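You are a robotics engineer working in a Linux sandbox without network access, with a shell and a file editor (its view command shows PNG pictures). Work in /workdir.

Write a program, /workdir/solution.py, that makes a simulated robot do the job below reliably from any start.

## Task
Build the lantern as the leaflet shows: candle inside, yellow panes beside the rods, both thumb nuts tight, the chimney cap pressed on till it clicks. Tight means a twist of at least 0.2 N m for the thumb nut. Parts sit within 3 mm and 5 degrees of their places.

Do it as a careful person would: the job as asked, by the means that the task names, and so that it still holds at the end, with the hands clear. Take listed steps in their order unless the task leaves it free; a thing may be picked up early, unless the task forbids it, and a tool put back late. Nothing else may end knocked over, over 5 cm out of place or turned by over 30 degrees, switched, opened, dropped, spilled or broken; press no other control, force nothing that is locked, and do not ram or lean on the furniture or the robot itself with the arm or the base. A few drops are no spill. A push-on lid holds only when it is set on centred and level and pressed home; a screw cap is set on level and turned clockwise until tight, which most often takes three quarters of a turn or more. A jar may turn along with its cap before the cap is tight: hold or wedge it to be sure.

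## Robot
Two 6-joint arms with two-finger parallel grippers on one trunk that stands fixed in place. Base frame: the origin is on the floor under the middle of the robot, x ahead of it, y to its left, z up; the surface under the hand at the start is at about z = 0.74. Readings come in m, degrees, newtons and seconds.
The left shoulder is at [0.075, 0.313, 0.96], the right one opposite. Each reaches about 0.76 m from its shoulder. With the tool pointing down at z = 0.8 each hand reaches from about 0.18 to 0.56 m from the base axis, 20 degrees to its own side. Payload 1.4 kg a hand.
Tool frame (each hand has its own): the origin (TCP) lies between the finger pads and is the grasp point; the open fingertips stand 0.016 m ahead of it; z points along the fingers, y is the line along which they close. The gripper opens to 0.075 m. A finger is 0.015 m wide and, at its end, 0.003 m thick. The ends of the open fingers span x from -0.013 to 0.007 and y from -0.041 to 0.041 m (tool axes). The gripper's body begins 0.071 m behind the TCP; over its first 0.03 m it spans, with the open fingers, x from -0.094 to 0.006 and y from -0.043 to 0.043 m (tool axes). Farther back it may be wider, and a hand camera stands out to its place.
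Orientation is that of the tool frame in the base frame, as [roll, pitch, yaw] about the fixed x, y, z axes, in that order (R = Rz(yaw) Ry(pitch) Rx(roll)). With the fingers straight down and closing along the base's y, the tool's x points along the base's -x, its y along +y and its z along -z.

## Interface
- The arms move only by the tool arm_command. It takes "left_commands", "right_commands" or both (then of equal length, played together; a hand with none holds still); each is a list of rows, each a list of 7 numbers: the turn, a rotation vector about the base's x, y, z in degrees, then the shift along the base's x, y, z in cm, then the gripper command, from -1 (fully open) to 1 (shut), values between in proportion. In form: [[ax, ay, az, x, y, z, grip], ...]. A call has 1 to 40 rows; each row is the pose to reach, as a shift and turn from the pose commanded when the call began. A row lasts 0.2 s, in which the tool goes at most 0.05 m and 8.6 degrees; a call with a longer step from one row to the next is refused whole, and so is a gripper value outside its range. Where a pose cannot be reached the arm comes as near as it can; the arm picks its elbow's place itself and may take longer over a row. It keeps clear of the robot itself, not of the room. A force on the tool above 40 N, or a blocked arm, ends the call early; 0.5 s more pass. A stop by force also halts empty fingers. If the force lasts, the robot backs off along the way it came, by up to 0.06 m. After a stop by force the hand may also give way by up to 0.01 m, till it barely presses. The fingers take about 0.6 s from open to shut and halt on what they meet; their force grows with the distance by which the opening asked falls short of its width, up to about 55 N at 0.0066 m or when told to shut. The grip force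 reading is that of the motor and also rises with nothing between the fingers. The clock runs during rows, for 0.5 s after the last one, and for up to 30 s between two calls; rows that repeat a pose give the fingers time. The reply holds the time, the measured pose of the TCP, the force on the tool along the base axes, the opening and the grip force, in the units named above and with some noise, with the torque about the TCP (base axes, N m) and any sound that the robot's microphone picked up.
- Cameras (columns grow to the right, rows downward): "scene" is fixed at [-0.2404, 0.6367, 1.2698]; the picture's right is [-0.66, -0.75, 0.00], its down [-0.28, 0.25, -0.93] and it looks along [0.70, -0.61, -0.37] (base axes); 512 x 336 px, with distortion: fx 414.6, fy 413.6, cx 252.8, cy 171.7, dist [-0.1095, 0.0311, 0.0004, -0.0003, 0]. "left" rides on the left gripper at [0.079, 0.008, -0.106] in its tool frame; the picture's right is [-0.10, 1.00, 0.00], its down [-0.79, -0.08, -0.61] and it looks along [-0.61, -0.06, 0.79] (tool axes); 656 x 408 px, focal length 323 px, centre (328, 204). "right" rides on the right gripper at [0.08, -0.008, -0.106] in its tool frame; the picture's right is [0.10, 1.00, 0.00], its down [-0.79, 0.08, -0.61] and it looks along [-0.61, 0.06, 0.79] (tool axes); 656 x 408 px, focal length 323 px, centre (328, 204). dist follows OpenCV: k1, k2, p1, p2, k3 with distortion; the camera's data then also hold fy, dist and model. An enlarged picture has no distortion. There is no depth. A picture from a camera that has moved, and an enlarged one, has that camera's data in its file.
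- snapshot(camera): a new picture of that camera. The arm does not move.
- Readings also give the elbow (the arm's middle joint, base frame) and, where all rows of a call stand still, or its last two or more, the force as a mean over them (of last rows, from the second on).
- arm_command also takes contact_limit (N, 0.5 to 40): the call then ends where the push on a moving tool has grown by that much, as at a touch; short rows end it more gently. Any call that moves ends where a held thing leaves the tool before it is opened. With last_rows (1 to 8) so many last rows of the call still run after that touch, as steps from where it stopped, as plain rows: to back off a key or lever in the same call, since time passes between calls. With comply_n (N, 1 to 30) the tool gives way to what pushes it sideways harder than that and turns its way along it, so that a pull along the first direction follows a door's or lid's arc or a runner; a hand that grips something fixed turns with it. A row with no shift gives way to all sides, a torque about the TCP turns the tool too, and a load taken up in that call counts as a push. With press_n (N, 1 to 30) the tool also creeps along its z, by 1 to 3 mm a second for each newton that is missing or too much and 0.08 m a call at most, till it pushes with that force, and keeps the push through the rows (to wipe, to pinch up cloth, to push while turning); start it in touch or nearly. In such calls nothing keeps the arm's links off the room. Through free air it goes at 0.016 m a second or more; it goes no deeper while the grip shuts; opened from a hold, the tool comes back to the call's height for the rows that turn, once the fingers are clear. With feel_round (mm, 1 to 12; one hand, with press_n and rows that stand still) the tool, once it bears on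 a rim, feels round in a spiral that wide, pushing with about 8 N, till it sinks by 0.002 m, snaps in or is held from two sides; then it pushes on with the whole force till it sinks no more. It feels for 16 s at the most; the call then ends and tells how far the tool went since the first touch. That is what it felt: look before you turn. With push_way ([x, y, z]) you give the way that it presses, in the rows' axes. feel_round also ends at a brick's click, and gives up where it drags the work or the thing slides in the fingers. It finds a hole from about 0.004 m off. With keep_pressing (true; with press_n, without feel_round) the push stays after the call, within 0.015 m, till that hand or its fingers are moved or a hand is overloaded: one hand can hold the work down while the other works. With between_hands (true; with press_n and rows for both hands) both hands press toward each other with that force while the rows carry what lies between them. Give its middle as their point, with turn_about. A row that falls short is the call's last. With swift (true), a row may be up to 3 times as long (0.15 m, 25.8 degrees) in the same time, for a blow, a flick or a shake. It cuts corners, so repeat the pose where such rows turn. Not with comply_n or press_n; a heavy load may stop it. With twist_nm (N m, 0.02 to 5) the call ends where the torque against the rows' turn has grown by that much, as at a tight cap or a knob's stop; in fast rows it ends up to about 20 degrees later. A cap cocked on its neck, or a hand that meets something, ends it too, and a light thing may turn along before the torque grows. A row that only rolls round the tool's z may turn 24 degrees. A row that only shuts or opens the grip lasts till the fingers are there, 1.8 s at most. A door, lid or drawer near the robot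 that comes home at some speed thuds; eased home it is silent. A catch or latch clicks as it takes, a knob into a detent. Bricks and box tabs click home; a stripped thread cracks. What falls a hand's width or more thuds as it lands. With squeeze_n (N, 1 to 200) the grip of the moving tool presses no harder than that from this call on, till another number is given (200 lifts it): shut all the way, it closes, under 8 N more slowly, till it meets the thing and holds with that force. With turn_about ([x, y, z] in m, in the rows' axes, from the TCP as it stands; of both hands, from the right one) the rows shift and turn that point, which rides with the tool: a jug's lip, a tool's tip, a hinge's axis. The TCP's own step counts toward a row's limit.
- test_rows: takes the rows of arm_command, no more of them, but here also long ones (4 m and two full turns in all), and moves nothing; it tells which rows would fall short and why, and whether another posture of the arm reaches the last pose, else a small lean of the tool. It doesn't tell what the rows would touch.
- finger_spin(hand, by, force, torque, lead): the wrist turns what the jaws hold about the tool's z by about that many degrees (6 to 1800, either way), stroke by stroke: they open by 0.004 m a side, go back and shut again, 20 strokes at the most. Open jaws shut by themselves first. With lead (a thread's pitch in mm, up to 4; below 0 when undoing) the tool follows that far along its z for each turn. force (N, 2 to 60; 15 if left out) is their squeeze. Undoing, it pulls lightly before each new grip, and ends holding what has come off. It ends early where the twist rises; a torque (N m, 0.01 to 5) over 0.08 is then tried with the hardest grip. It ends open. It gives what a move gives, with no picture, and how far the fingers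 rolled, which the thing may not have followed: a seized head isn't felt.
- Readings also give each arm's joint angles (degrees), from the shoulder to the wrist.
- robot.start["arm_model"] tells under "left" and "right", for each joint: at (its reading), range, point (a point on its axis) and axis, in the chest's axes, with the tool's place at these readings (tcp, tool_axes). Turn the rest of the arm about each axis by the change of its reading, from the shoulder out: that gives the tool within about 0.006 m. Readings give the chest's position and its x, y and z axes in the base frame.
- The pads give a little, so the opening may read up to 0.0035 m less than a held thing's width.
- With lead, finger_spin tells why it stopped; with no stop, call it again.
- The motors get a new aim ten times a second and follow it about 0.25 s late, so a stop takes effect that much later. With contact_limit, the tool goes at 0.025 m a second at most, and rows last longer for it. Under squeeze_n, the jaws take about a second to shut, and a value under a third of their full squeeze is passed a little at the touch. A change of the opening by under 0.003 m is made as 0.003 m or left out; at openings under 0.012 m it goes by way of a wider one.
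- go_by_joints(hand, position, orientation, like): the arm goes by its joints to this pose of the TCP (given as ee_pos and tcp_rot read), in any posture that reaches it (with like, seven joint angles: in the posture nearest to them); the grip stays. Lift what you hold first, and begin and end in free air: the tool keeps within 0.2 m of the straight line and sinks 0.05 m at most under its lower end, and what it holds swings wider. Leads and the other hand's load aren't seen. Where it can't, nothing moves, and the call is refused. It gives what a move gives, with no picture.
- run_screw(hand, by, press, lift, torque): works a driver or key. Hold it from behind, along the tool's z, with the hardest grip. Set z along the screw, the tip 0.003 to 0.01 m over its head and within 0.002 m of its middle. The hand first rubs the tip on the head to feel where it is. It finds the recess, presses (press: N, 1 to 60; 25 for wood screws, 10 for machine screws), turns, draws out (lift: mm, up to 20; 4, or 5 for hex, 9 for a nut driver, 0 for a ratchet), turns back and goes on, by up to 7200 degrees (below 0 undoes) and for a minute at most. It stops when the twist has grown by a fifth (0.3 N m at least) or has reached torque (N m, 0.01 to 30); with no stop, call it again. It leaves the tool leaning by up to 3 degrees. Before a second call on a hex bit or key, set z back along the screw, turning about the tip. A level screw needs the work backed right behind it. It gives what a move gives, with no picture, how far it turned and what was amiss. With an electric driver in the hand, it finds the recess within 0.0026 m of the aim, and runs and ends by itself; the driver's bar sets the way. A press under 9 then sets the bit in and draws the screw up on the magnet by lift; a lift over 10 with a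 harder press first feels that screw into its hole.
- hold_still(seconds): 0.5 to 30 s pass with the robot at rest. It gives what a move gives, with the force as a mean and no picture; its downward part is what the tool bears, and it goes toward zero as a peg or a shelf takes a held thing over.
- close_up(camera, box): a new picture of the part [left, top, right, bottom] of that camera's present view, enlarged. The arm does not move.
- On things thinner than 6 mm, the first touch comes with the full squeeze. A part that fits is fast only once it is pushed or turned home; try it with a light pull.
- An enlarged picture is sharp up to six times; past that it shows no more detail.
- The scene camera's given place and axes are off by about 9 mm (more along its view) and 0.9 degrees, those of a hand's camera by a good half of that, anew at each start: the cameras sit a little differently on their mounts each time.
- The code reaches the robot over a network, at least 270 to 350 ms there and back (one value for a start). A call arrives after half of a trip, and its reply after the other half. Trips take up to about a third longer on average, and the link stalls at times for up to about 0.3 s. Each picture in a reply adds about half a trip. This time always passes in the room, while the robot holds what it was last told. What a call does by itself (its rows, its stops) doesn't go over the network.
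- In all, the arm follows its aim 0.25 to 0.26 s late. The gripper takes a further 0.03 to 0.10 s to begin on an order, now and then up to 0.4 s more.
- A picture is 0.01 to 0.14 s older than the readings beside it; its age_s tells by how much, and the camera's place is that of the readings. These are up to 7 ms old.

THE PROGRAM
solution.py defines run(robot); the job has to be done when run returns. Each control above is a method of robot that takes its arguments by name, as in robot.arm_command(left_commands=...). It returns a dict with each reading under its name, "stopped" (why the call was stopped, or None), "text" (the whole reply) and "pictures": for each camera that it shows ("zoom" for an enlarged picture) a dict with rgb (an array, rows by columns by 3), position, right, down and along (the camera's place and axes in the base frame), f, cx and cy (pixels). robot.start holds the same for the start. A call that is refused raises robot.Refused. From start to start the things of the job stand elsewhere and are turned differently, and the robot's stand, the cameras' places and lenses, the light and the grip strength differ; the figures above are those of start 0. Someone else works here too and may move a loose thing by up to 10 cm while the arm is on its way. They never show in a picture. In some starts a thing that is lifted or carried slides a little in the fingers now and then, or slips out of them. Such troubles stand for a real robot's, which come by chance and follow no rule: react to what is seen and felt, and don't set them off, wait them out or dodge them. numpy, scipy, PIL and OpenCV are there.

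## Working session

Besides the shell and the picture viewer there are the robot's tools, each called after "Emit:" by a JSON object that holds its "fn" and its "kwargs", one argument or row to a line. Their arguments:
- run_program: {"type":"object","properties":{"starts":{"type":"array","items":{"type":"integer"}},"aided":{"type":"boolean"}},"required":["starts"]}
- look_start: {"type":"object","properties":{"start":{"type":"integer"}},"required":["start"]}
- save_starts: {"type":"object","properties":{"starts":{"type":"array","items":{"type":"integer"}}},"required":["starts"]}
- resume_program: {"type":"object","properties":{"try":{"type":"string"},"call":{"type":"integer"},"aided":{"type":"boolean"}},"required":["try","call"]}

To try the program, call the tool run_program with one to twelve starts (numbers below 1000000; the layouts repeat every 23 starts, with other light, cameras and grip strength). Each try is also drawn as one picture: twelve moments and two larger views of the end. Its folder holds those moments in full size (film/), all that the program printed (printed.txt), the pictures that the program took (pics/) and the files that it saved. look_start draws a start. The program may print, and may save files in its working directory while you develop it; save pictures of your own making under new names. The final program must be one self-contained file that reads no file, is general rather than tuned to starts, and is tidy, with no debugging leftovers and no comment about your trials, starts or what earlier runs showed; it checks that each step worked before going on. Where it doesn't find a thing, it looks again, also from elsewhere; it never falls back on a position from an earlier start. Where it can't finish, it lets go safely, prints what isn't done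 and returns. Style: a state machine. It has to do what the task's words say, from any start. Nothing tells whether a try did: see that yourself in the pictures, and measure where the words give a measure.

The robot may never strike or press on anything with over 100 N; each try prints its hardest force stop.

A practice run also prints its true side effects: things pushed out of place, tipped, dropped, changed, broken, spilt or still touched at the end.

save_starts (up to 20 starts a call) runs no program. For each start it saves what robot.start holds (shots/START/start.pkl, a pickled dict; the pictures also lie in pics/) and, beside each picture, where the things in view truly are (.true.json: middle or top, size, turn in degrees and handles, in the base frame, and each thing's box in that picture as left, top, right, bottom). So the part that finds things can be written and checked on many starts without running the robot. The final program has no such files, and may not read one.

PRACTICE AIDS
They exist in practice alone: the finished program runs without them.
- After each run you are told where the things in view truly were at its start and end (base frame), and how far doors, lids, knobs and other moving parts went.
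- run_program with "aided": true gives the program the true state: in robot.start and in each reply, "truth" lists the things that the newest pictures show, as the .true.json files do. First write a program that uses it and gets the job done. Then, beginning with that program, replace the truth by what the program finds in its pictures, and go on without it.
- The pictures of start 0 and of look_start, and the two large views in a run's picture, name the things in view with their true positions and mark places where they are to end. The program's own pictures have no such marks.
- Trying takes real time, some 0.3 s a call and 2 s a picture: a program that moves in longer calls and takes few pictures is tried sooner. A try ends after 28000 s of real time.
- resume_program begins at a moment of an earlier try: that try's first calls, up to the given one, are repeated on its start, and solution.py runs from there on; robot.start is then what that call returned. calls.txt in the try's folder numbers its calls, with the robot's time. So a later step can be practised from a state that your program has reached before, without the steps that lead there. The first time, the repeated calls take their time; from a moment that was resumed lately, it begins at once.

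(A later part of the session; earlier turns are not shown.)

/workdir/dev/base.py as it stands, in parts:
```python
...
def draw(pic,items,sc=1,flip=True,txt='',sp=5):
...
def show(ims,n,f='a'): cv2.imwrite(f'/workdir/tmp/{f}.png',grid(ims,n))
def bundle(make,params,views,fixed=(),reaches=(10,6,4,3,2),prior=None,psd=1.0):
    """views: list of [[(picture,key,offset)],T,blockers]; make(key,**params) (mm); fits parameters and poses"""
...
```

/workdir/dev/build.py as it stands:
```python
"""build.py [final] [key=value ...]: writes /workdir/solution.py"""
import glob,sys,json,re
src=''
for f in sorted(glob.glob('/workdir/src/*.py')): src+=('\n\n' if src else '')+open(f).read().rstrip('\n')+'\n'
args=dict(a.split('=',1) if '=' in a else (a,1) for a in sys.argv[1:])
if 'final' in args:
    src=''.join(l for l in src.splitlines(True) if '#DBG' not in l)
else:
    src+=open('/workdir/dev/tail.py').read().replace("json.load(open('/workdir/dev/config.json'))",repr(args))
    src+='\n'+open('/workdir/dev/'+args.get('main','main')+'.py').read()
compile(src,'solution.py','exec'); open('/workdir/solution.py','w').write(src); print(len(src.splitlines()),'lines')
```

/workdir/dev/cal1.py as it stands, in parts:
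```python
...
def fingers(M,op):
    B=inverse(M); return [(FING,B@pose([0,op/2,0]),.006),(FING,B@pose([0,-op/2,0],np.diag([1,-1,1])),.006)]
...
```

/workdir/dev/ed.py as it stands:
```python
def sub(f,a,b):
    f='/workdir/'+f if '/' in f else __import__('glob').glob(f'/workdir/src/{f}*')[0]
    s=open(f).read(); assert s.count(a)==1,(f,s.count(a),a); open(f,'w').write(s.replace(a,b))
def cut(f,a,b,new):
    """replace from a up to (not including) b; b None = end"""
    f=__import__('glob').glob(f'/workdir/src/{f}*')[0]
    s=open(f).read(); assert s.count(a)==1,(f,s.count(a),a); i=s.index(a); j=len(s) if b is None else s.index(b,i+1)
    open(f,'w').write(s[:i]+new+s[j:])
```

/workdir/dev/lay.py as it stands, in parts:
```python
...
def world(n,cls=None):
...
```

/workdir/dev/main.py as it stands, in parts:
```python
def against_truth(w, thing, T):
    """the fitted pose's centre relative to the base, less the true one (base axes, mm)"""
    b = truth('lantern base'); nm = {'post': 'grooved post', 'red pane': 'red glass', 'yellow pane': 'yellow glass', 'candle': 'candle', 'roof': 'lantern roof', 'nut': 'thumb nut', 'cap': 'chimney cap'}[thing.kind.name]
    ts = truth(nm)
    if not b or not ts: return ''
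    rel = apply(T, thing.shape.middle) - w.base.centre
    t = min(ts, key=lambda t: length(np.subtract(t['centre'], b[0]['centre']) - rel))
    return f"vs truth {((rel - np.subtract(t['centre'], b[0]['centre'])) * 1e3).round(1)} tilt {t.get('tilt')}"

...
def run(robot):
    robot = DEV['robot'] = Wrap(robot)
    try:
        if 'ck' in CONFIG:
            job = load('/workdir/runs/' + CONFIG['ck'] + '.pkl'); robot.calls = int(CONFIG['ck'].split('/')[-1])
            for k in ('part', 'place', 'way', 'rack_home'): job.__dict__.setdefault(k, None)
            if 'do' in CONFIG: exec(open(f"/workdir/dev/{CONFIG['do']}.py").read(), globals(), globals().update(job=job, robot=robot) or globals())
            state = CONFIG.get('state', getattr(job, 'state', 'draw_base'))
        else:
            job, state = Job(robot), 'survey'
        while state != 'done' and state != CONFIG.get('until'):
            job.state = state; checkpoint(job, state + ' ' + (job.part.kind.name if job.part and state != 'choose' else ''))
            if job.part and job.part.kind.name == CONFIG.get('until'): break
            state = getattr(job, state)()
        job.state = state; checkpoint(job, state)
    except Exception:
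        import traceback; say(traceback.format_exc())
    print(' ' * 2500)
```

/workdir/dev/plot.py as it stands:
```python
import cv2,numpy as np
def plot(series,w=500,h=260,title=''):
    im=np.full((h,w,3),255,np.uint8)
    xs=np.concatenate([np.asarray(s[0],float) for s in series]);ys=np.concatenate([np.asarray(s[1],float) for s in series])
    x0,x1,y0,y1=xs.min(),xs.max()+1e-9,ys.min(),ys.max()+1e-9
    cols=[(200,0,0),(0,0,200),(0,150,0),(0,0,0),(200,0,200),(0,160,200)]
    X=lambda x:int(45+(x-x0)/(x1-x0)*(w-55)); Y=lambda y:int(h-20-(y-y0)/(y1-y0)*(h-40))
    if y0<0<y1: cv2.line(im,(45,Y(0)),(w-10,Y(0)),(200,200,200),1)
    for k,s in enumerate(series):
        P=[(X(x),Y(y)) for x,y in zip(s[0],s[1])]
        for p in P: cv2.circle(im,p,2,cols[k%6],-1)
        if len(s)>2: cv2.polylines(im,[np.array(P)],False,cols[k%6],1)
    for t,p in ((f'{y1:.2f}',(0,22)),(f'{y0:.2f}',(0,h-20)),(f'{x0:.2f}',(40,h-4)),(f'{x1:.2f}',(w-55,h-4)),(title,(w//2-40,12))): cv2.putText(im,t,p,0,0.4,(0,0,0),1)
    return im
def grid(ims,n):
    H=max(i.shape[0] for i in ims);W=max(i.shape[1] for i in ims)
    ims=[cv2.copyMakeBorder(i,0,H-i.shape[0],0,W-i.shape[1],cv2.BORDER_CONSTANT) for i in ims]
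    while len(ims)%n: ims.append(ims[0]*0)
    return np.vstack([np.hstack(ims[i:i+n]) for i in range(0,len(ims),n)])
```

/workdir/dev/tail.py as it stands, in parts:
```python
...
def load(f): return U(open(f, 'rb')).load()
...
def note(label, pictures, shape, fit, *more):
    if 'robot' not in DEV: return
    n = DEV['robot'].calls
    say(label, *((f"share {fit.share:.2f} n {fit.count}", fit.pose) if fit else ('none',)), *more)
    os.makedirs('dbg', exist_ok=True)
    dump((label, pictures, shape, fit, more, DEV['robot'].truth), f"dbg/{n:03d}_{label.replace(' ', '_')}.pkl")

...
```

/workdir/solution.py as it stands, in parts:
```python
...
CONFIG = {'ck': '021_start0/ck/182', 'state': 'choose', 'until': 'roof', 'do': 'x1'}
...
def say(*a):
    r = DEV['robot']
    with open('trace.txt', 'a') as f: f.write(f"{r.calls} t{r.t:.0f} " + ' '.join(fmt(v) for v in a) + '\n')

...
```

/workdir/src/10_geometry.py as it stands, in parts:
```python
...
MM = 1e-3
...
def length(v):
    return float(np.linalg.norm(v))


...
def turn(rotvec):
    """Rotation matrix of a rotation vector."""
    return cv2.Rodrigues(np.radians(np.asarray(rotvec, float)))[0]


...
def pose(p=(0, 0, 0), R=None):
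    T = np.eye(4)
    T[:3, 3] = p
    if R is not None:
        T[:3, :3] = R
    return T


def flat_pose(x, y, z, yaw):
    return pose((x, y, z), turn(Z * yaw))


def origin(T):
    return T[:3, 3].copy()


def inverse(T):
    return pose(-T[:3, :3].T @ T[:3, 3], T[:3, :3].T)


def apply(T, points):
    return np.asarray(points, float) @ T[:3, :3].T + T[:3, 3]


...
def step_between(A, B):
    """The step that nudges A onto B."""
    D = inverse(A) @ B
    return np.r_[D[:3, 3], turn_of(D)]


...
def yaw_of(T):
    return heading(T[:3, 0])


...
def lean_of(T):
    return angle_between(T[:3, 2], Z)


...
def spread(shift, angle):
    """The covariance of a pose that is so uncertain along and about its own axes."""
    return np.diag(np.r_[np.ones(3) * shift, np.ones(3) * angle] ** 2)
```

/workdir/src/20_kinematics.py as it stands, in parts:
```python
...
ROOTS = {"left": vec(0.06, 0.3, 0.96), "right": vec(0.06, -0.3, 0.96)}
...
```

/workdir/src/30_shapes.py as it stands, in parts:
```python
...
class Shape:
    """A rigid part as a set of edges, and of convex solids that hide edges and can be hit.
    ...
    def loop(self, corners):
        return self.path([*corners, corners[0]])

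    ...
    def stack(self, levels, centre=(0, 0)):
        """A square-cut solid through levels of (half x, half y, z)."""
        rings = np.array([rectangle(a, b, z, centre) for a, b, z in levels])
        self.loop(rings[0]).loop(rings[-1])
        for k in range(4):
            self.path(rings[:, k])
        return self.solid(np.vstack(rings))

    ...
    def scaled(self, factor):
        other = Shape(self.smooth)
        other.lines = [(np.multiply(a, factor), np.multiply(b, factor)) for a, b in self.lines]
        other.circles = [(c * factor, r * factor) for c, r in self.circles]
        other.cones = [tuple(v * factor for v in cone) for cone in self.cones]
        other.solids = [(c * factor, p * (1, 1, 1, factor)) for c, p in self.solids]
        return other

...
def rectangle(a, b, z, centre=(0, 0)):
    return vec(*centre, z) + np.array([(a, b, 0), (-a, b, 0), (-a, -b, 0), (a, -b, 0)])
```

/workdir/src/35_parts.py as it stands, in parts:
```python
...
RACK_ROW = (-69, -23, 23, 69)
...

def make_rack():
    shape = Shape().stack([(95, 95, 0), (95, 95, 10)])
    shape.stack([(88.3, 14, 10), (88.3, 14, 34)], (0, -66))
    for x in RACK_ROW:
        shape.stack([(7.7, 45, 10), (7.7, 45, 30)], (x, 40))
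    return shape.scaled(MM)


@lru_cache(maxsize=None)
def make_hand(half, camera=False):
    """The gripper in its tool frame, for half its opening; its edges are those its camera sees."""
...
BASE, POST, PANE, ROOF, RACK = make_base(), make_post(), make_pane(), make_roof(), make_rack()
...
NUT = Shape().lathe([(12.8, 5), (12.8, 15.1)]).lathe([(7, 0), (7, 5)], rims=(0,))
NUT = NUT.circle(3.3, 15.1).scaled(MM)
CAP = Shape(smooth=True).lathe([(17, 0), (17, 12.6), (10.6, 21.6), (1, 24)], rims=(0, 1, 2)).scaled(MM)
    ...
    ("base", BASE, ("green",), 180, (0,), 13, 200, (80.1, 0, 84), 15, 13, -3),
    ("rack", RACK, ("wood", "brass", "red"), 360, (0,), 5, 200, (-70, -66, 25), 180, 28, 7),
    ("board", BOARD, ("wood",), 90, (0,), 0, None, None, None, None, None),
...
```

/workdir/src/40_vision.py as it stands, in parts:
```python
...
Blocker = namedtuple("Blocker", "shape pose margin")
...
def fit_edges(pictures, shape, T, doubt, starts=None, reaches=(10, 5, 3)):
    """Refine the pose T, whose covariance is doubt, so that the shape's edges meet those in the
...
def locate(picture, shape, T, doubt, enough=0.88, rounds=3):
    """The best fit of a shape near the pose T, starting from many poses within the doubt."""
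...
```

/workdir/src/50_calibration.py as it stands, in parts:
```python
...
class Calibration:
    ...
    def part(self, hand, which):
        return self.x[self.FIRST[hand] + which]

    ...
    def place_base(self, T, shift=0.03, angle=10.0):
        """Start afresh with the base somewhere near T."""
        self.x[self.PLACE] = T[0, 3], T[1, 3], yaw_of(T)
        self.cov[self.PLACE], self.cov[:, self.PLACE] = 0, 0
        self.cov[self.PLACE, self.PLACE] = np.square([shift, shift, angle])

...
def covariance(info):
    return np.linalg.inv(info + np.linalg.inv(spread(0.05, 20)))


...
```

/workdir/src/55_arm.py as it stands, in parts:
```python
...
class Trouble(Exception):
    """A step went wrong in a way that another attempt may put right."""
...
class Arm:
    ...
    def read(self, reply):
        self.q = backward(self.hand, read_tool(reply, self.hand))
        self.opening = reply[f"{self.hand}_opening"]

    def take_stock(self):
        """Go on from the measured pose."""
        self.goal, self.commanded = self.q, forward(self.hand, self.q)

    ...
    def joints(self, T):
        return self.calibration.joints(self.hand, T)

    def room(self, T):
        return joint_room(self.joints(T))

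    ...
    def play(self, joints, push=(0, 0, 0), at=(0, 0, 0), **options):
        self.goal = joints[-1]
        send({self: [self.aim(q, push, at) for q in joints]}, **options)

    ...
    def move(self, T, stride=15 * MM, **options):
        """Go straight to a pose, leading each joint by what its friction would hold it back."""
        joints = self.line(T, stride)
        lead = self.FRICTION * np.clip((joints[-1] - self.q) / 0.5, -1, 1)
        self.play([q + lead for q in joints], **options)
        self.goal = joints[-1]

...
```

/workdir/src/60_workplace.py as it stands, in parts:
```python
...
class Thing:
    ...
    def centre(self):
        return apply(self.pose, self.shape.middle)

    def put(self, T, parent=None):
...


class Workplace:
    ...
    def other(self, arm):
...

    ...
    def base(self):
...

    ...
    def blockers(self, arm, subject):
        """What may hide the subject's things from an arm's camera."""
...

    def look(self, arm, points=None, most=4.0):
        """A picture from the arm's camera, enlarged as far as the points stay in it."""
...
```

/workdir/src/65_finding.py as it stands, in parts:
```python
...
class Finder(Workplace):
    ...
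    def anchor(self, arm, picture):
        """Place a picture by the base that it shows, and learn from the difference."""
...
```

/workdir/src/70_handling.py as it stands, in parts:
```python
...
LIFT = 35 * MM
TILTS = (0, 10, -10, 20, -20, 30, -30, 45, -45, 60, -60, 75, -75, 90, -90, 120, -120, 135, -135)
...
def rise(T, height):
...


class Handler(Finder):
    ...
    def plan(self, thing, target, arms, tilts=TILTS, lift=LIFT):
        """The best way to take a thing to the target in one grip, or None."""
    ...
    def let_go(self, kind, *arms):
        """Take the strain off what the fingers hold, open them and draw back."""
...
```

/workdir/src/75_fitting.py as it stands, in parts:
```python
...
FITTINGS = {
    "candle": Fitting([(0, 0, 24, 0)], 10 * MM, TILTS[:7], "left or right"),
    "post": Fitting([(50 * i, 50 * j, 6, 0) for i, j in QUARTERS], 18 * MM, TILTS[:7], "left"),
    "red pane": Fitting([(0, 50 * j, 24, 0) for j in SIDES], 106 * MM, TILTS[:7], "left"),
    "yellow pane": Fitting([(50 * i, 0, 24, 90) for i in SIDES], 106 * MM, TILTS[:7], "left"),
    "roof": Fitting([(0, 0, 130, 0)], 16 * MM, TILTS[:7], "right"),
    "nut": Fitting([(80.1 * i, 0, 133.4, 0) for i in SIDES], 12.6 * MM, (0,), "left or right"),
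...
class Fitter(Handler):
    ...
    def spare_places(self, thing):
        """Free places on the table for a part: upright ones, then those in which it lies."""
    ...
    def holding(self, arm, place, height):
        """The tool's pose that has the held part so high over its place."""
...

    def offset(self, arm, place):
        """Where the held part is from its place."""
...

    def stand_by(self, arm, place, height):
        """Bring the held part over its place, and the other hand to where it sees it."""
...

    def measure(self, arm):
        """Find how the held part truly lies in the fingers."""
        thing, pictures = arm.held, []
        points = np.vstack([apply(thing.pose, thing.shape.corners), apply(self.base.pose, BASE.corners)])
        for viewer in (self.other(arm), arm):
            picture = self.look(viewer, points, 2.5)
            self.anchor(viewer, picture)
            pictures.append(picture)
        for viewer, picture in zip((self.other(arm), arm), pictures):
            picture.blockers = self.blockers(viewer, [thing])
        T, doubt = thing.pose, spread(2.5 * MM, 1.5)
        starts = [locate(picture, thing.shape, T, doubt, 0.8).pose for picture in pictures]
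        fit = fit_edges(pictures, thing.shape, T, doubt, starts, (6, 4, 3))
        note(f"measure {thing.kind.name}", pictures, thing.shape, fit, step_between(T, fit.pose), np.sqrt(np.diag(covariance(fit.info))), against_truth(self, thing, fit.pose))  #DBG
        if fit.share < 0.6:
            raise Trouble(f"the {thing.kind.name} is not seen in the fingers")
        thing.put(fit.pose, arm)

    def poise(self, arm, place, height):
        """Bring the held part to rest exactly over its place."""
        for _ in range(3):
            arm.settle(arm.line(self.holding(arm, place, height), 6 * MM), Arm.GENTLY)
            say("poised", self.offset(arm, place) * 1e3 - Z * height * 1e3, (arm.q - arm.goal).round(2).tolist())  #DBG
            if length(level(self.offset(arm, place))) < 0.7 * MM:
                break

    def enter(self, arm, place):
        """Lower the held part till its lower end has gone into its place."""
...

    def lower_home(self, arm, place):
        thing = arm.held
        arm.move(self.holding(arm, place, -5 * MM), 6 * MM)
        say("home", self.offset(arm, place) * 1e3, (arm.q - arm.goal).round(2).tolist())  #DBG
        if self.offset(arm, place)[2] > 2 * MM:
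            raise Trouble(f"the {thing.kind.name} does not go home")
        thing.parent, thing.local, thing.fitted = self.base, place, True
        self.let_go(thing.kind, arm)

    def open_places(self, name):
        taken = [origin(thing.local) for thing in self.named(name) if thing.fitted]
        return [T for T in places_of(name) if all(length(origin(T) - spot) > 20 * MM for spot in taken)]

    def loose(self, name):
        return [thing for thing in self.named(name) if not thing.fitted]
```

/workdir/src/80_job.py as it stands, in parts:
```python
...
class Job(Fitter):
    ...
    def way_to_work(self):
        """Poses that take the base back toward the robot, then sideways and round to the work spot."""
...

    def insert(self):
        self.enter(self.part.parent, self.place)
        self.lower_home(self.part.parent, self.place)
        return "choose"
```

View /workdir/tmp/a.png

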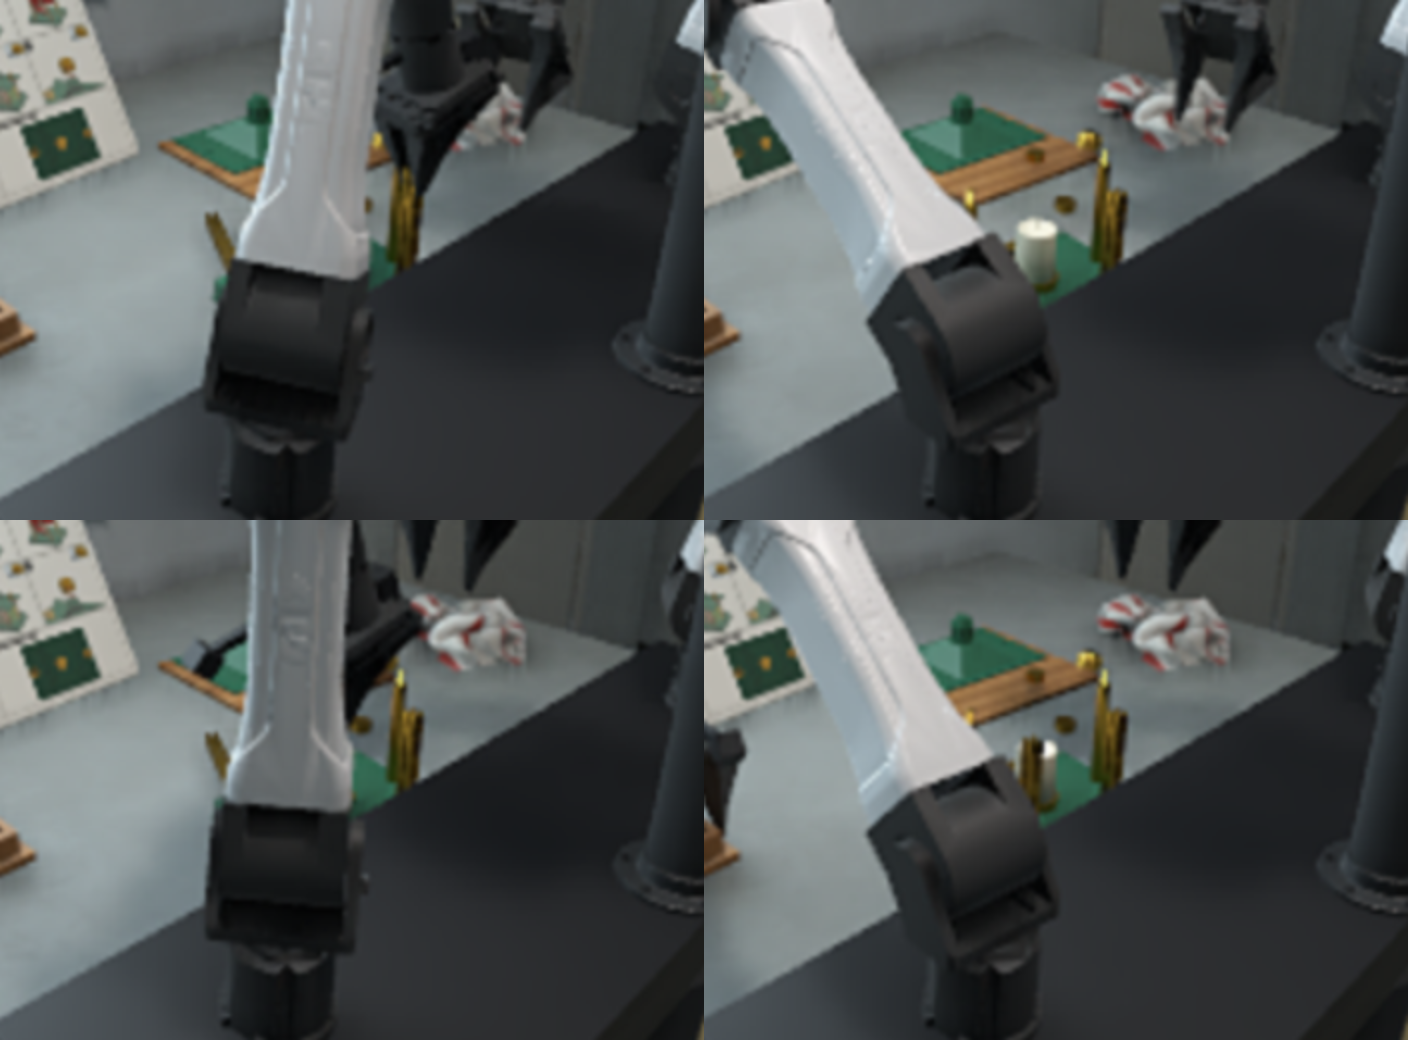

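View /workdir/tmp/b.png

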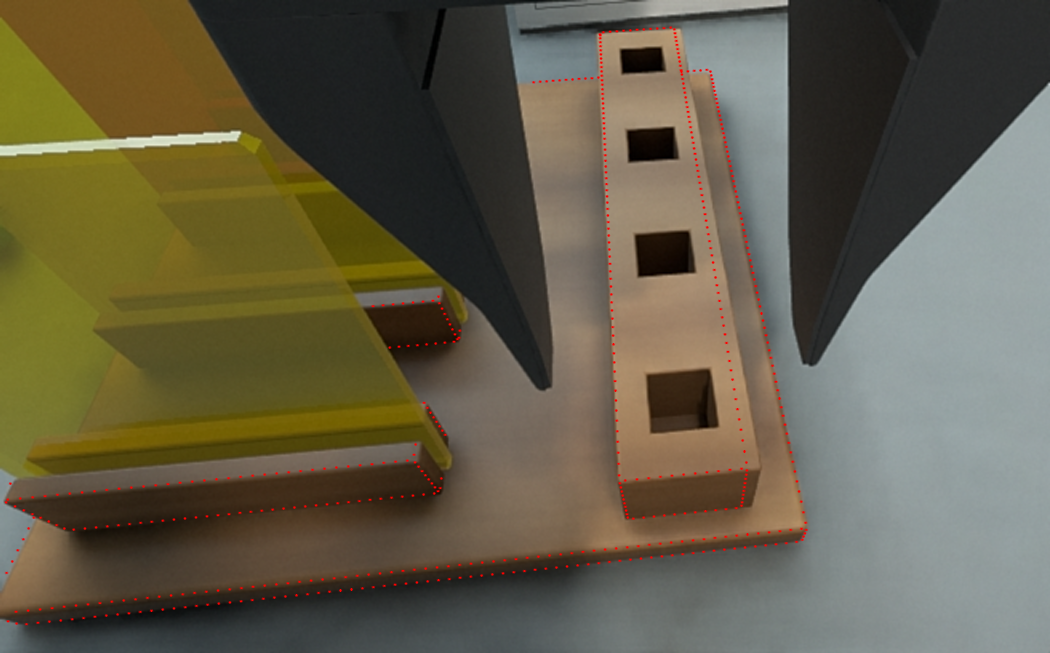

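```bash
cd /workdir; cd dev && cat > q1.py <<'E'
from base import *
def make(key,px,py,pz,bx,by,bz,bc,hh,sx,sy,sz,sc,pitch):
    s=Shape().stack([(px,py,0),(px,py,pz)]).stack([(bx,by,pz),(bx,by,bz)],(0,bc))
    for k in (-1.5,-.5,.5,1.5):
        s.stack([(sx,sy,pz),(sx,sy,sz)],(k*pitch,sc)); s.loop(rectangle(hh,hh,bz,(k*pitch,bc)))
    return s.scaled(MM)
views=[]
for f in ['022_start0/dbg/185','021_start0/dbg/166','021_start0/dbg/149','021_start0/dbg/123','021_start0/dbg/107']:
    label,ps,shape,fit,more,tr=load(f'/workdir/runs/{f}_refresh_rack.pkl')
    posts=Shape(); posts.solids=shape.solids[6:]
    views.append([[(ps[0],0)],fit.pose,ps[0].blockers+([Blocker(posts,fit.pose,.001)] if posts.solids else [])])
P=dict(px=95,py=95,pz=10,bx=88.3,by=16,bz=34,bc=-66,hh=7.6,sx=7.7,sy=45,sz=30,sc=40,pitch=46)
P=bundle(make,P,views,fixed=('pitch',),reaches=(10,8,6,4,3,2))
show([draw(v[0][0][0],[(make(0,**P),v[1])],1.1) for v in views[:4]],2)
E
python3 q1.py
```

```text
median resid 0.19 px=94.53(0.11) py=94.51(0.29) pz=8.81(0.27) bx=87.67(0.11) by=15.67(0.05) bz=33.21(0.35) bc=-65.83(0.26) hh=8.00(0.05) sx=7.50(0.09) sy=45.10(0.18) sz=29.45(0.36) sc=40.34(0.19)
```

View /workdir/tmp/a.png

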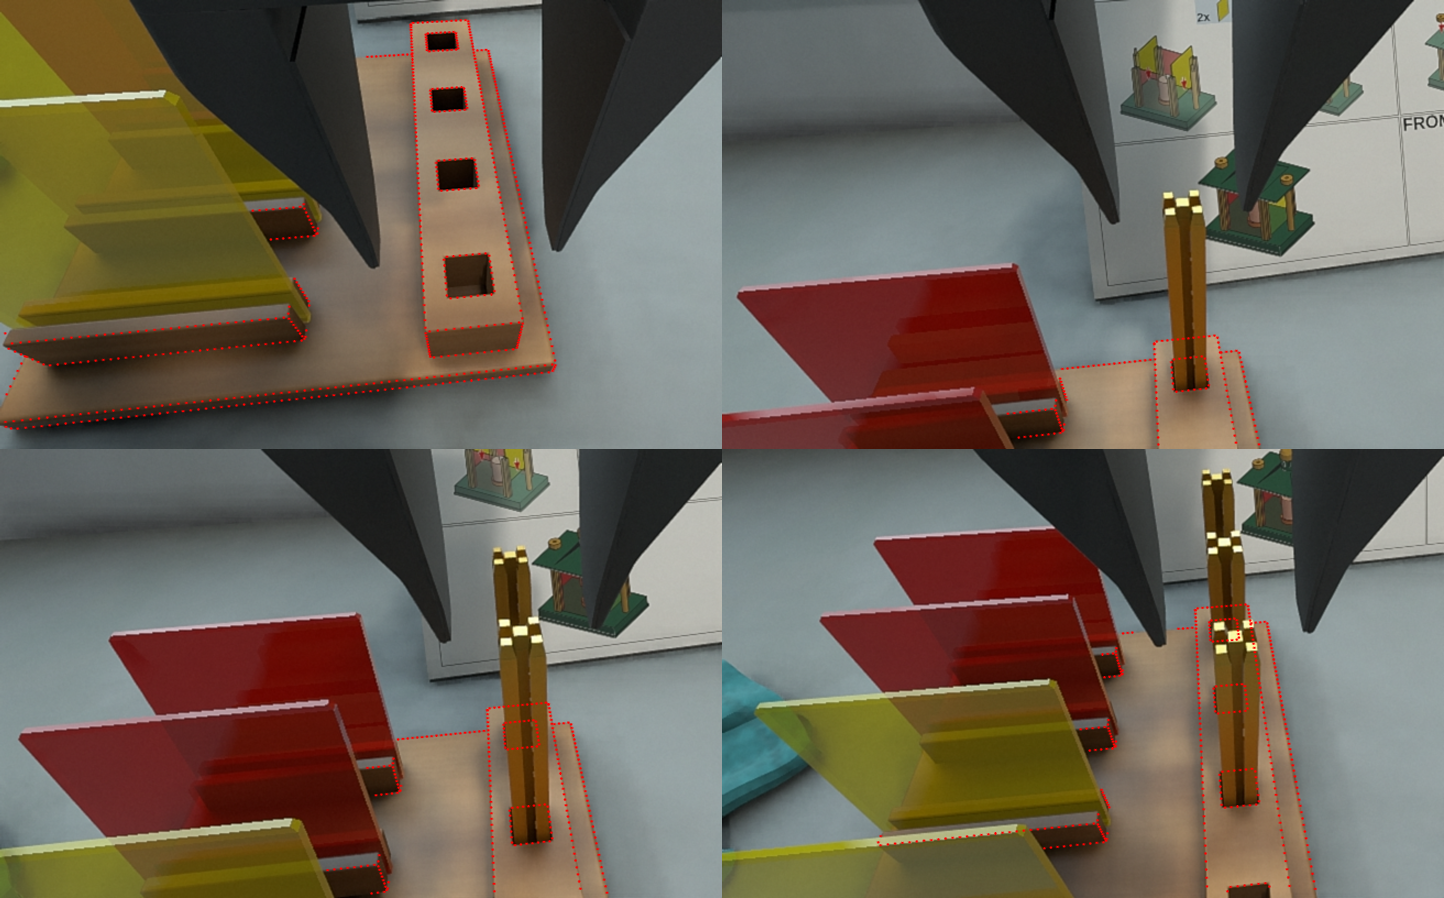

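```bash
cd /workdir/dev && cat > e1.py <<'E'
from ed import *
cut('35','def make_rack():','@lru_cache','''def make_rack():
    shape = Shape().stack([(95, 95, 0), (95, 95, 10)])
    shape.stack([(88, 15.8, 10), (88, 15.8, 34)], (0, -66))
    for x in RACK_ROW:
        shape.loop(rectangle(8, 8, 34, (x, -66)))
        shape.stack([(7.5, 45, 10), (7.5, 45, 30)], (x, 40))
    return shape.scaled(MM)


''')
sub('35','(-70, -66, 25), 180, 28, 7)','(-70, -66, 25), 180, 32, 7)')
sub('75','16 * MM, TILTS[:7], "right")','16 * MM, TILTS[:9], "right")')
cut('75','    def measure(self, arm):','    def poise(','''    def observe(self, arm, thing):
        """Where both cameras show a part that is at or over the lantern; None if they don't."""
        viewers, pictures = (self.other(arm), arm), []
        points = np.vstack([apply(thing.pose, thing.shape.corners), apply(self.base.pose, BASE.corners)])
        for viewer in viewers:
            pictures.append(self.look(viewer, points, 2.5))
            self.anchor(viewer, pictures[-1])
        for viewer, picture in zip(viewers, pictures):
            picture.blockers = self.blockers(viewer, [thing])
        T, doubt = thing.pose, spread(2.5 * MM, 1.5)
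        starts = [locate(picture, thing.shape, T, doubt, 0.8).pose for picture in pictures]
        fit = fit_edges(pictures, thing.shape, T, doubt, starts, (6, 4, 3))
        note(f"observe {thing.kind.name}", pictures, thing.shape, fit, step_between(T, fit.pose), np.sqrt(np.diag(covariance(fit.info))), against_truth(self, thing, fit.pose))  #DBG
        return fit.pose if fit.share > 0.6 else None

    def measure(self, arm):
        """Find how the held part truly lies in the fingers."""
        T = self.observe(arm, arm.held)
        if T is None:
            raise Trouble(f"the {arm.held.kind.name} is not seen in the fingers")
        arm.held.put(T, arm)

''')
cut('75','    def lower_home(','    def open_places','''    def lower_home(self, arm, place):
        arm.move(self.holding(arm, place, -5 * MM), 6 * MM)
        say("home", self.offset(arm, place) * 1e3, (arm.q - arm.goal).round(2).tolist())  #DBG
        if self.offset(arm, place)[2] > 2.5 * MM:
            raise Trouble(f"the {arm.held.kind.name} does not go home")

    def set_on(self, arm, place):
        """Set the held part on the stud or spigot that it is to be fixed to."""
        entry = FITTINGS[arm.held.kind.name].entry
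        self.stand_by(arm, place, entry + 12 * MM)
        for _ in range(2):
            self.measure(arm)
            self.poise(arm, place, entry + 4 * MM)
        arm.move(self.holding(arm, place, entry - 14 * MM), 2.5 * MM)
        say("set on", self.offset(arm, place) * 1e3, (arm.q - arm.goal).round(2).tolist())  #DBG
        self.observe(arm, arm.held)  #DBG

    def screw_down(self, arm, place):
        for _ in range(4):
            reply = self.robot.finger_spin(hand=arm.hand, by=720, force=20, torque=0.35, lead=1.0)
            arm.read(reply)
            arm.take_stock()
            say("spin", self.offset(arm, place) * 1e3, arm.q.round(1).tolist(), reply["stopped"], [l for l in reply["text"].splitlines() if "left_" not in l and "right_" not in l and "chest" not in l], reply[arm.hand + "_moment"])  #DBG
            self.observe(arm, arm.held)  #DBG
            if "twist" in reply["text"]:
                break

    def press_home(self, arm, place):
        q = arm.q
        for force in (6, 12, 18, 24, 30, 36):
            arm.play([q] * 3, -Z * force)
            reply = self.robot.last
            say("press", force, self.offset(arm, place) * 1e3, (arm.q - q).round(2).tolist(), [l for l in reply["text"].splitlines() if "left_" not in l and "right_" not in l and "chest" not in l], reply[arm.hand + "_force"])  #DBG
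            if "click" in reply["text"]:
                break
        arm.play([q] * 3)

    def release(self, arm, place):
        """Let go of a part that is home, and see that it stays there."""
        thing, home = arm.held, self.base.pose @ place
        thing.put(home)
        self.let_go(thing.kind, arm)
        T = self.observe(arm, thing)
        if T is None or length(origin(T) - origin(home)) > 2.5 * MM or lean_of(T) > 4:
            say("NOT IN PLACE")  #DBG
        x, y, _ = apply(inverse(self.base.pose), origin(T if T is not None else home))
        thing.parent, thing.fitted = self.base, True
        thing.local = flat_pose(x, y, place[2, 3], yaw_of(T) - yaw_of(self.base.pose)) if thing.shape is ROOF else place

''')
cut('80','    def insert(self):',None,'''    def insert(self):
        arm = self.part.parent
        if self.part.shape in (NUT, CAP):
            self.set_on(arm, self.place)
            return "tighten" if self.part.shape is NUT else "press"
        self.enter(arm, self.place)
        self.lower_home(arm, self.place)
        return "leave"

    def tighten(self):
        self.screw_down(self.part.parent, self.place)
        return "leave"

    def press(self):
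        self.press_home(self.part.parent, self.place)
        return "leave"

    def leave(self):
        self.release(self.part.parent, self.place)
        return "choose"
''')
sub('dev/main.py',"if job.part and job.part.kind.name == CONFIG.get('until'): break","if job.part and f'{state}:{job.part.kind.name}' == CONFIG.get('until'): break")
E
python3 e1.py && cat > f3.py <<'E'
from lay import *
def desc(w,p,thing):
    T=thing.pose@p.grip; E=p.end@p.grip
    return f"{p.arm.hand[0]} t{lean_of(T@pose(R=turn(X*180))):.0f} r{p.arm.room(T):.0f}/{p.arm.room(rise(E,FITTINGS[thing.kind.name].entry+LIFT/2)):.0f} j{p.arm.joints(E)[5]:.0f}"
for n in map(int,sys.argv[1:]):
    w=world(n,Job); t0=time.time()
    w.calibration.place_base(w.way_to_work()[-1]); out=[]
    for name in ['candle']+['post']*4+['red pane']*2+['yellow pane']*2+['roof','nut','nut','cap']:
        if not w.loose(name): out.append('unseen'); continue
        f=FITTINGS[name]; arms=[a for a in w.arms if a.hand in f.hands]
        place=max(w.open_places(name), key=lambda T: length(apply(w.base.pose, origin(T)) - ROOTS[arms[-1].hand]))
        thing=sorted(w.loose(name), key=lambda thing: thing.centre[0])[0]
        if name in('roof','nut','cap'):
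            s=''
            for k in range(3):
                p=w.plan(thing,w.base.pose@place,arms,f.tilts,f.entry+LIFT/2)
                if p: s+=desc(w,p,thing); break
                for T in w.spare_places(thing):
                    p=w.plan(thing,T,w.arms)
                    if p: s+=f"[{desc(w,p,thing).split()[1]} l{lean_of(T):.0f}]"; thing.put(p.end); break
                else: s+='NONE'; break
            out.append(s)
        thing.parent,thing.local,thing.fitted=w.base,place,True
    print(n,' | '.join(out),f"{time.time()-t0:.0f}s",flush=True)
E
(python3 f3.py $(seq 0 11) > ../tmp/o1.txt &  python3 f3.py $(seq 12 22) > ../tmp/o2.txt; wait); cat ../tmp/o1.txt ../tmp/o2.txt
```

```text
0 r t20 r21/24 j-64 | r t0 r49/13 j-92 | r t0 r32/23 j4 | [t11 l0]r t0 r19/11 j-86 5s
1 r t30 r31/31 j42 | r t0 r32/13 j-72 | r t0 r24/21 j2 | [t15 l0]r t0 r19/10 j-77 5s
2 r t30 r24/28 j27 | r t0 r34/13 j-92 | r t0 r29/23 j4 | r t0 r30/11 j-86 2s
3 r t30 r22/34 j-56 | r t0 r45/13 j-92 | r t0 r35/23 j4 | r t0 r38/11 j-86 2s
4 r t30 r29/28 j-68 | r t0 r29/13 j-92 | r t0 r31/23 j4 | r t0 r39/11 j-86 2s
5 r t30 r32/31 j-41 | NONE | r t0 r26/21 j2 | r t0 r39/10 j-77 66s
6 r t30 r17/30 j65 | r t0 r43/13 j-72 | r t0 r34/21 j2 | r t0 r37/10 j-77 4s
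7 r t30 r25/34 j54 | r t0 r46/13 j-72 | r t0 r34/21 j2 | r t34 r22/10 j-77 3s
8 r t20 r22/32 j-39 | r t0 r47/13 j-72 | r t0 r34/21 j2 | r t0 r23/10 j-77 2s
9 r t30 r17/27 j17 | r t0 r45/13 j-92 | r t0 r34/23 j4 | r t0 r47/11 j-86 3s
10 r t20 r27/24 j-64 | r t0 r44/13 j-92 | r t0 r34/23 j4 | r t0 r23/11 j-86 4s
11 r t30 r40/31 j-42 | r t0 r43/13 j-73 | r t0 r34/21 j1 | r t0 r32/10 j-78 3s
12 r t20 r20/32 j-39 | [t21 l90][t15 l90][t15 l90] | r t0 r34/21 j2 | r t0 r43/10 j-77 67s
13 r t30 r31/34 j-56 | r t20 r42/12 j-84 | r t0 r34/22 j1 | r t0 r40/11 j-91 4s
14 r t20 r28/24 j-62 | r t0 r46/13 j-90 | r t0 r34/23 j6 | r t0 r49/11 j-84 4s
15 r t45 r36/34 j-73 | r t0 r43/13 j-92 | r t0 r34/23 j4 | r t0 r47/11 j-86 3s
16 r t30 r16/34 j52 | r t0 r45/13 j-73 | r t0 r28/21 j1 | r t23 r40/10 j-78 3s
17 r t45 r39/29 j55 | r t0 r26/13 j-72 | r t0 r22/21 j2 | r t0 r46/10 j-77 3s
18 r t30 r39/29 j31 | r t0 r49/13 j-89 | r t0 r35/22 j-5 | r t0 r47/11 j-82 3s
19 r t45 r44/26 j-50 | r t0 r38/13 j-78 | r t0 r34/22 j-5 | r t27 r25/11 j-84 3s
20 r t30 r37/29 j33 | r t0 r44/13 j-88 | r t0 r33/22 j-4 | r t0 r34/11 j-81 3s
21 r t30 r28/30 j38 | [t8 l0]r t0 r19/13 j-84 | r t0 r34/22 j1 | r t20 r15/11 j-91 5s
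22 r t30 r27/32 j47 | r t0 r47/13 j-77 | r t0 r33/21 j-4 | r t0 r45/11 j-83 3s
```

```bash
cd /workdir && python3 dev/build.py
```

```text
2115 lines
```

Emit:
{"fn": "run_program", "kwargs": {
  "starts": [0,2],
  "aided": true
}}

```text
start 0: the program ran to its end; ended at 224 s after 93 calls; force stops 0; side effects: none; picture: runs/023_start0/film.png
truly, at the start (base frame, m): lantern base middle [0.486, 0.076, 0.813], turned -106.0 degrees; grooved post middle [0.591, 0.258, 0.812], turned -90.0 degrees; grooved post middle [0.545, 0.258, 0.812], turned -90.0 degrees; grooved post middle [0.499, 0.258, 0.812], turned -90.0 degrees; grooved post middle [0.453, 0.258, 0.812], turned -90.0 degrees; red glass pane middle [0.589, 0.364, 0.802], turned -90.0 degrees; red glass pane middle [0.543, 0.364, 0.802], turned -90.0 degrees; yellow glass pane middle [0.5, 0.364, 0.802], turned -90.0 degrees; yellow glass pane middle [0.454, 0.364, 0.802], turned -90.0 degrees; pillar candle middle [0.371, -0.104, 0.77], turned -67.0 degrees; lantern roof middle [0.603, -0.239, 0.781], turned -95.0 degrees; thumb nut middle [0.39, -0.193, 0.747], turned 150.0 degrees; thumb nut middle [0.491, -0.257, 0.757], turned 85.0 degrees; chimney cap middle [0.479, -0.353, 0.757], turned 7.0 degrees; teal t-shirt middle [0.503, 0.589, 0.772], its own corners (two of the hem, then the upper outer ends) [[0.424, 0.585, 0.741], [0.496, 0.593, 0.741], [0.552, 0.491, 0.741], [0.448, 0.666, 0.741]], the middle of its top edge [0.587, 0.567, 0.745], 20% lying open; square parts board middle [0.568, -0.236, 0.745], turned -95.0 degrees
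truly, at the end (base frame, m): lantern base middle [0.29, -0.02, 0.813], turned -102.0 degrees; grooved post middle [0.591, 0.258, 0.812], turned -90.0 degrees; grooved post middle [0.545, 0.258, 0.812], turned -90.0 degrees; grooved post middle [0.499, 0.258, 0.812], turned -90.0 degrees; grooved post middle [0.453, 0.258, 0.812], turned -90.0 degrees; red glass pane middle [0.589, 0.364, 0.802], turned -90.0 degrees; red glass pane middle [0.543, 0.364, 0.802], turned -90.0 degrees; yellow glass pane middle [0.5, 0.364, 0.802], turned -90.0 degrees; yellow glass pane middle [0.454, 0.364, 0.802], turned -90.0 degrees; pillar candle middle [0.293, -0.19, 0.77], turned -121.0 degrees; lantern roof middle [0.603, -0.239, 0.781], turned -95.0 degrees; thumb nut middle [0.39, -0.193, 0.747], turned 150.0 degrees; thumb nut middle [0.491, -0.257, 0.757], turned 85.0 degrees; chimney cap middle [0.479, -0.353, 0.757], turned 7.0 degrees; square parts board middle [0.568, -0.236, 0.745], turned -95.0 degrees; striped cloth middle [0.477, -0.515, 0.761], its own corners [[0.583, -0.501, 0.753], [0.55, -0.593, 0.741], [0.472, -0.566, 0.788], [0.414, -0.419, 0.741]], 25% lying open

start 2: the program ran to its end; ended at 539 s after 223 calls; force stops 0; side effects: lamp pane is still touched; picture: runs/023_start2/film.png
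truly, at the start (base frame, m): lantern base middle [0.494, 0.018, 0.813], turned -111.0 degrees; grooved post middle [0.603, 0.204, 0.812], turned -81.0 degrees; grooved post middle [0.557, 0.197, 0.812], turned -81.0 degrees; grooved post middle [0.512, 0.189, 0.812], turned -81.0 degrees; grooved post middle [0.466, 0.182, 0.812], turned -81.0 degrees; red glass pane middle [0.584, 0.308, 0.802], turned -81.0 degrees; red glass pane middle [0.539, 0.301, 0.802], turned -81.0 degrees; yellow glass pane middle [0.497, 0.294, 0.802], turned -81.0 degrees; yellow glass pane middle [0.451, 0.287, 0.802], turned -81.0 degrees; pillar candle middle [0.415, -0.225, 0.77], turned 141.0 degrees; lantern roof middle [0.646, -0.326, 0.781], turned 176.0 degrees; thumb nut middle [0.501, -0.243, 0.757], turned 38.0 degrees; thumb nut middle [0.485, -0.287, 0.757], turned 90.0 degrees; chimney cap middle [0.494, -0.414, 0.752], turned 11.0 degrees; teal t-shirt middle [0.503, 0.539, 0.772], its own corners (two of the hem, then the upper outer ends) [[0.424, 0.535, 0.741], [0.496, 0.543, 0.741], [0.552, 0.441, 0.741], [0.448, 0.616, 0.741]], the middle of its top edge [0.587, 0.517, 0.745], 20% lying open; square parts board middle [0.56, -0.26, 0.745], turned -90.0 degrees
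truly, at the end (base frame, m): lantern base middle [0.293, -0.018, 0.813], turned -103.0 degrees; grooved post middle [0.256, 0.042, 0.808], turned -103.0 degrees; grooved post middle [0.233, -0.056, 0.808], turned 167.0 degrees; grooved post middle [0.353, 0.019, 0.808], turned -103.0 degrees; grooved post middle [0.33, -0.078, 0.808], turned -103.0 degrees; red glass pane middle [0.533, 0.308, 0.84], turned -82.0 degrees; red glass pane middle [0.342, -0.029, 0.816], turned -103.0 degrees; yellow glass pane middle [0.441, 0.295, 0.802], turned -82.0 degrees; yellow glass pane middle [0.394, 0.289, 0.802], turned -82.0 degrees; pillar candle middle [0.292, -0.018, 0.794], turned 139.0 degrees; lantern roof middle [0.646, -0.326, 0.781], turned 176.0 degrees; thumb nut middle [0.501, -0.243, 0.757], turned 38.0 degrees; thumb nut middle [0.485, -0.287, 0.757], turned 90.0 degrees; chimney cap middle [0.494, -0.414, 0.752], turned 11.0 degrees; pane stand middle [0.47, 0.259, 0.757], turned -82.0 degrees; teal t-shirt middle [0.503, 0.539, 0.772], its own corners (two of the hem, then the upper outer ends) [[0.424, 0.535, 0.741], [0.496, 0.543, 0.741], [0.552, 0.441, 0.741], [0.448, 0.616, 0.741]], the middle of its top edge [0.587, 0.517, 0.745], 20% lying open
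```

```bash
cd /workdir; cat > s <<'E'
#!/bin/bash
# s RUN [from-pattern]: short trace without the good anchors, grasps and slides
for d in /workdir/runs/$1*; do echo "## $d"; awk -v p="${2:-.}" '$0~p{f=1} f' $d/trace.txt | grep -v '^    \|^  File\|anchor share 0.[89]\|anchor share 1\| slide \|at grasp\|===== \(choose\|leave\|insert\)' | sed -E 's/ +/ /g; s/\[ /[/g; s/([0-9]\.[0-9]{2})[0-9]+/\1/g' | cut -c1-${W:-200}; done
E
chmod +x s; ./s 023_start0 'draw_rack'
```

```text
## /workdir/runs/023_start0
```

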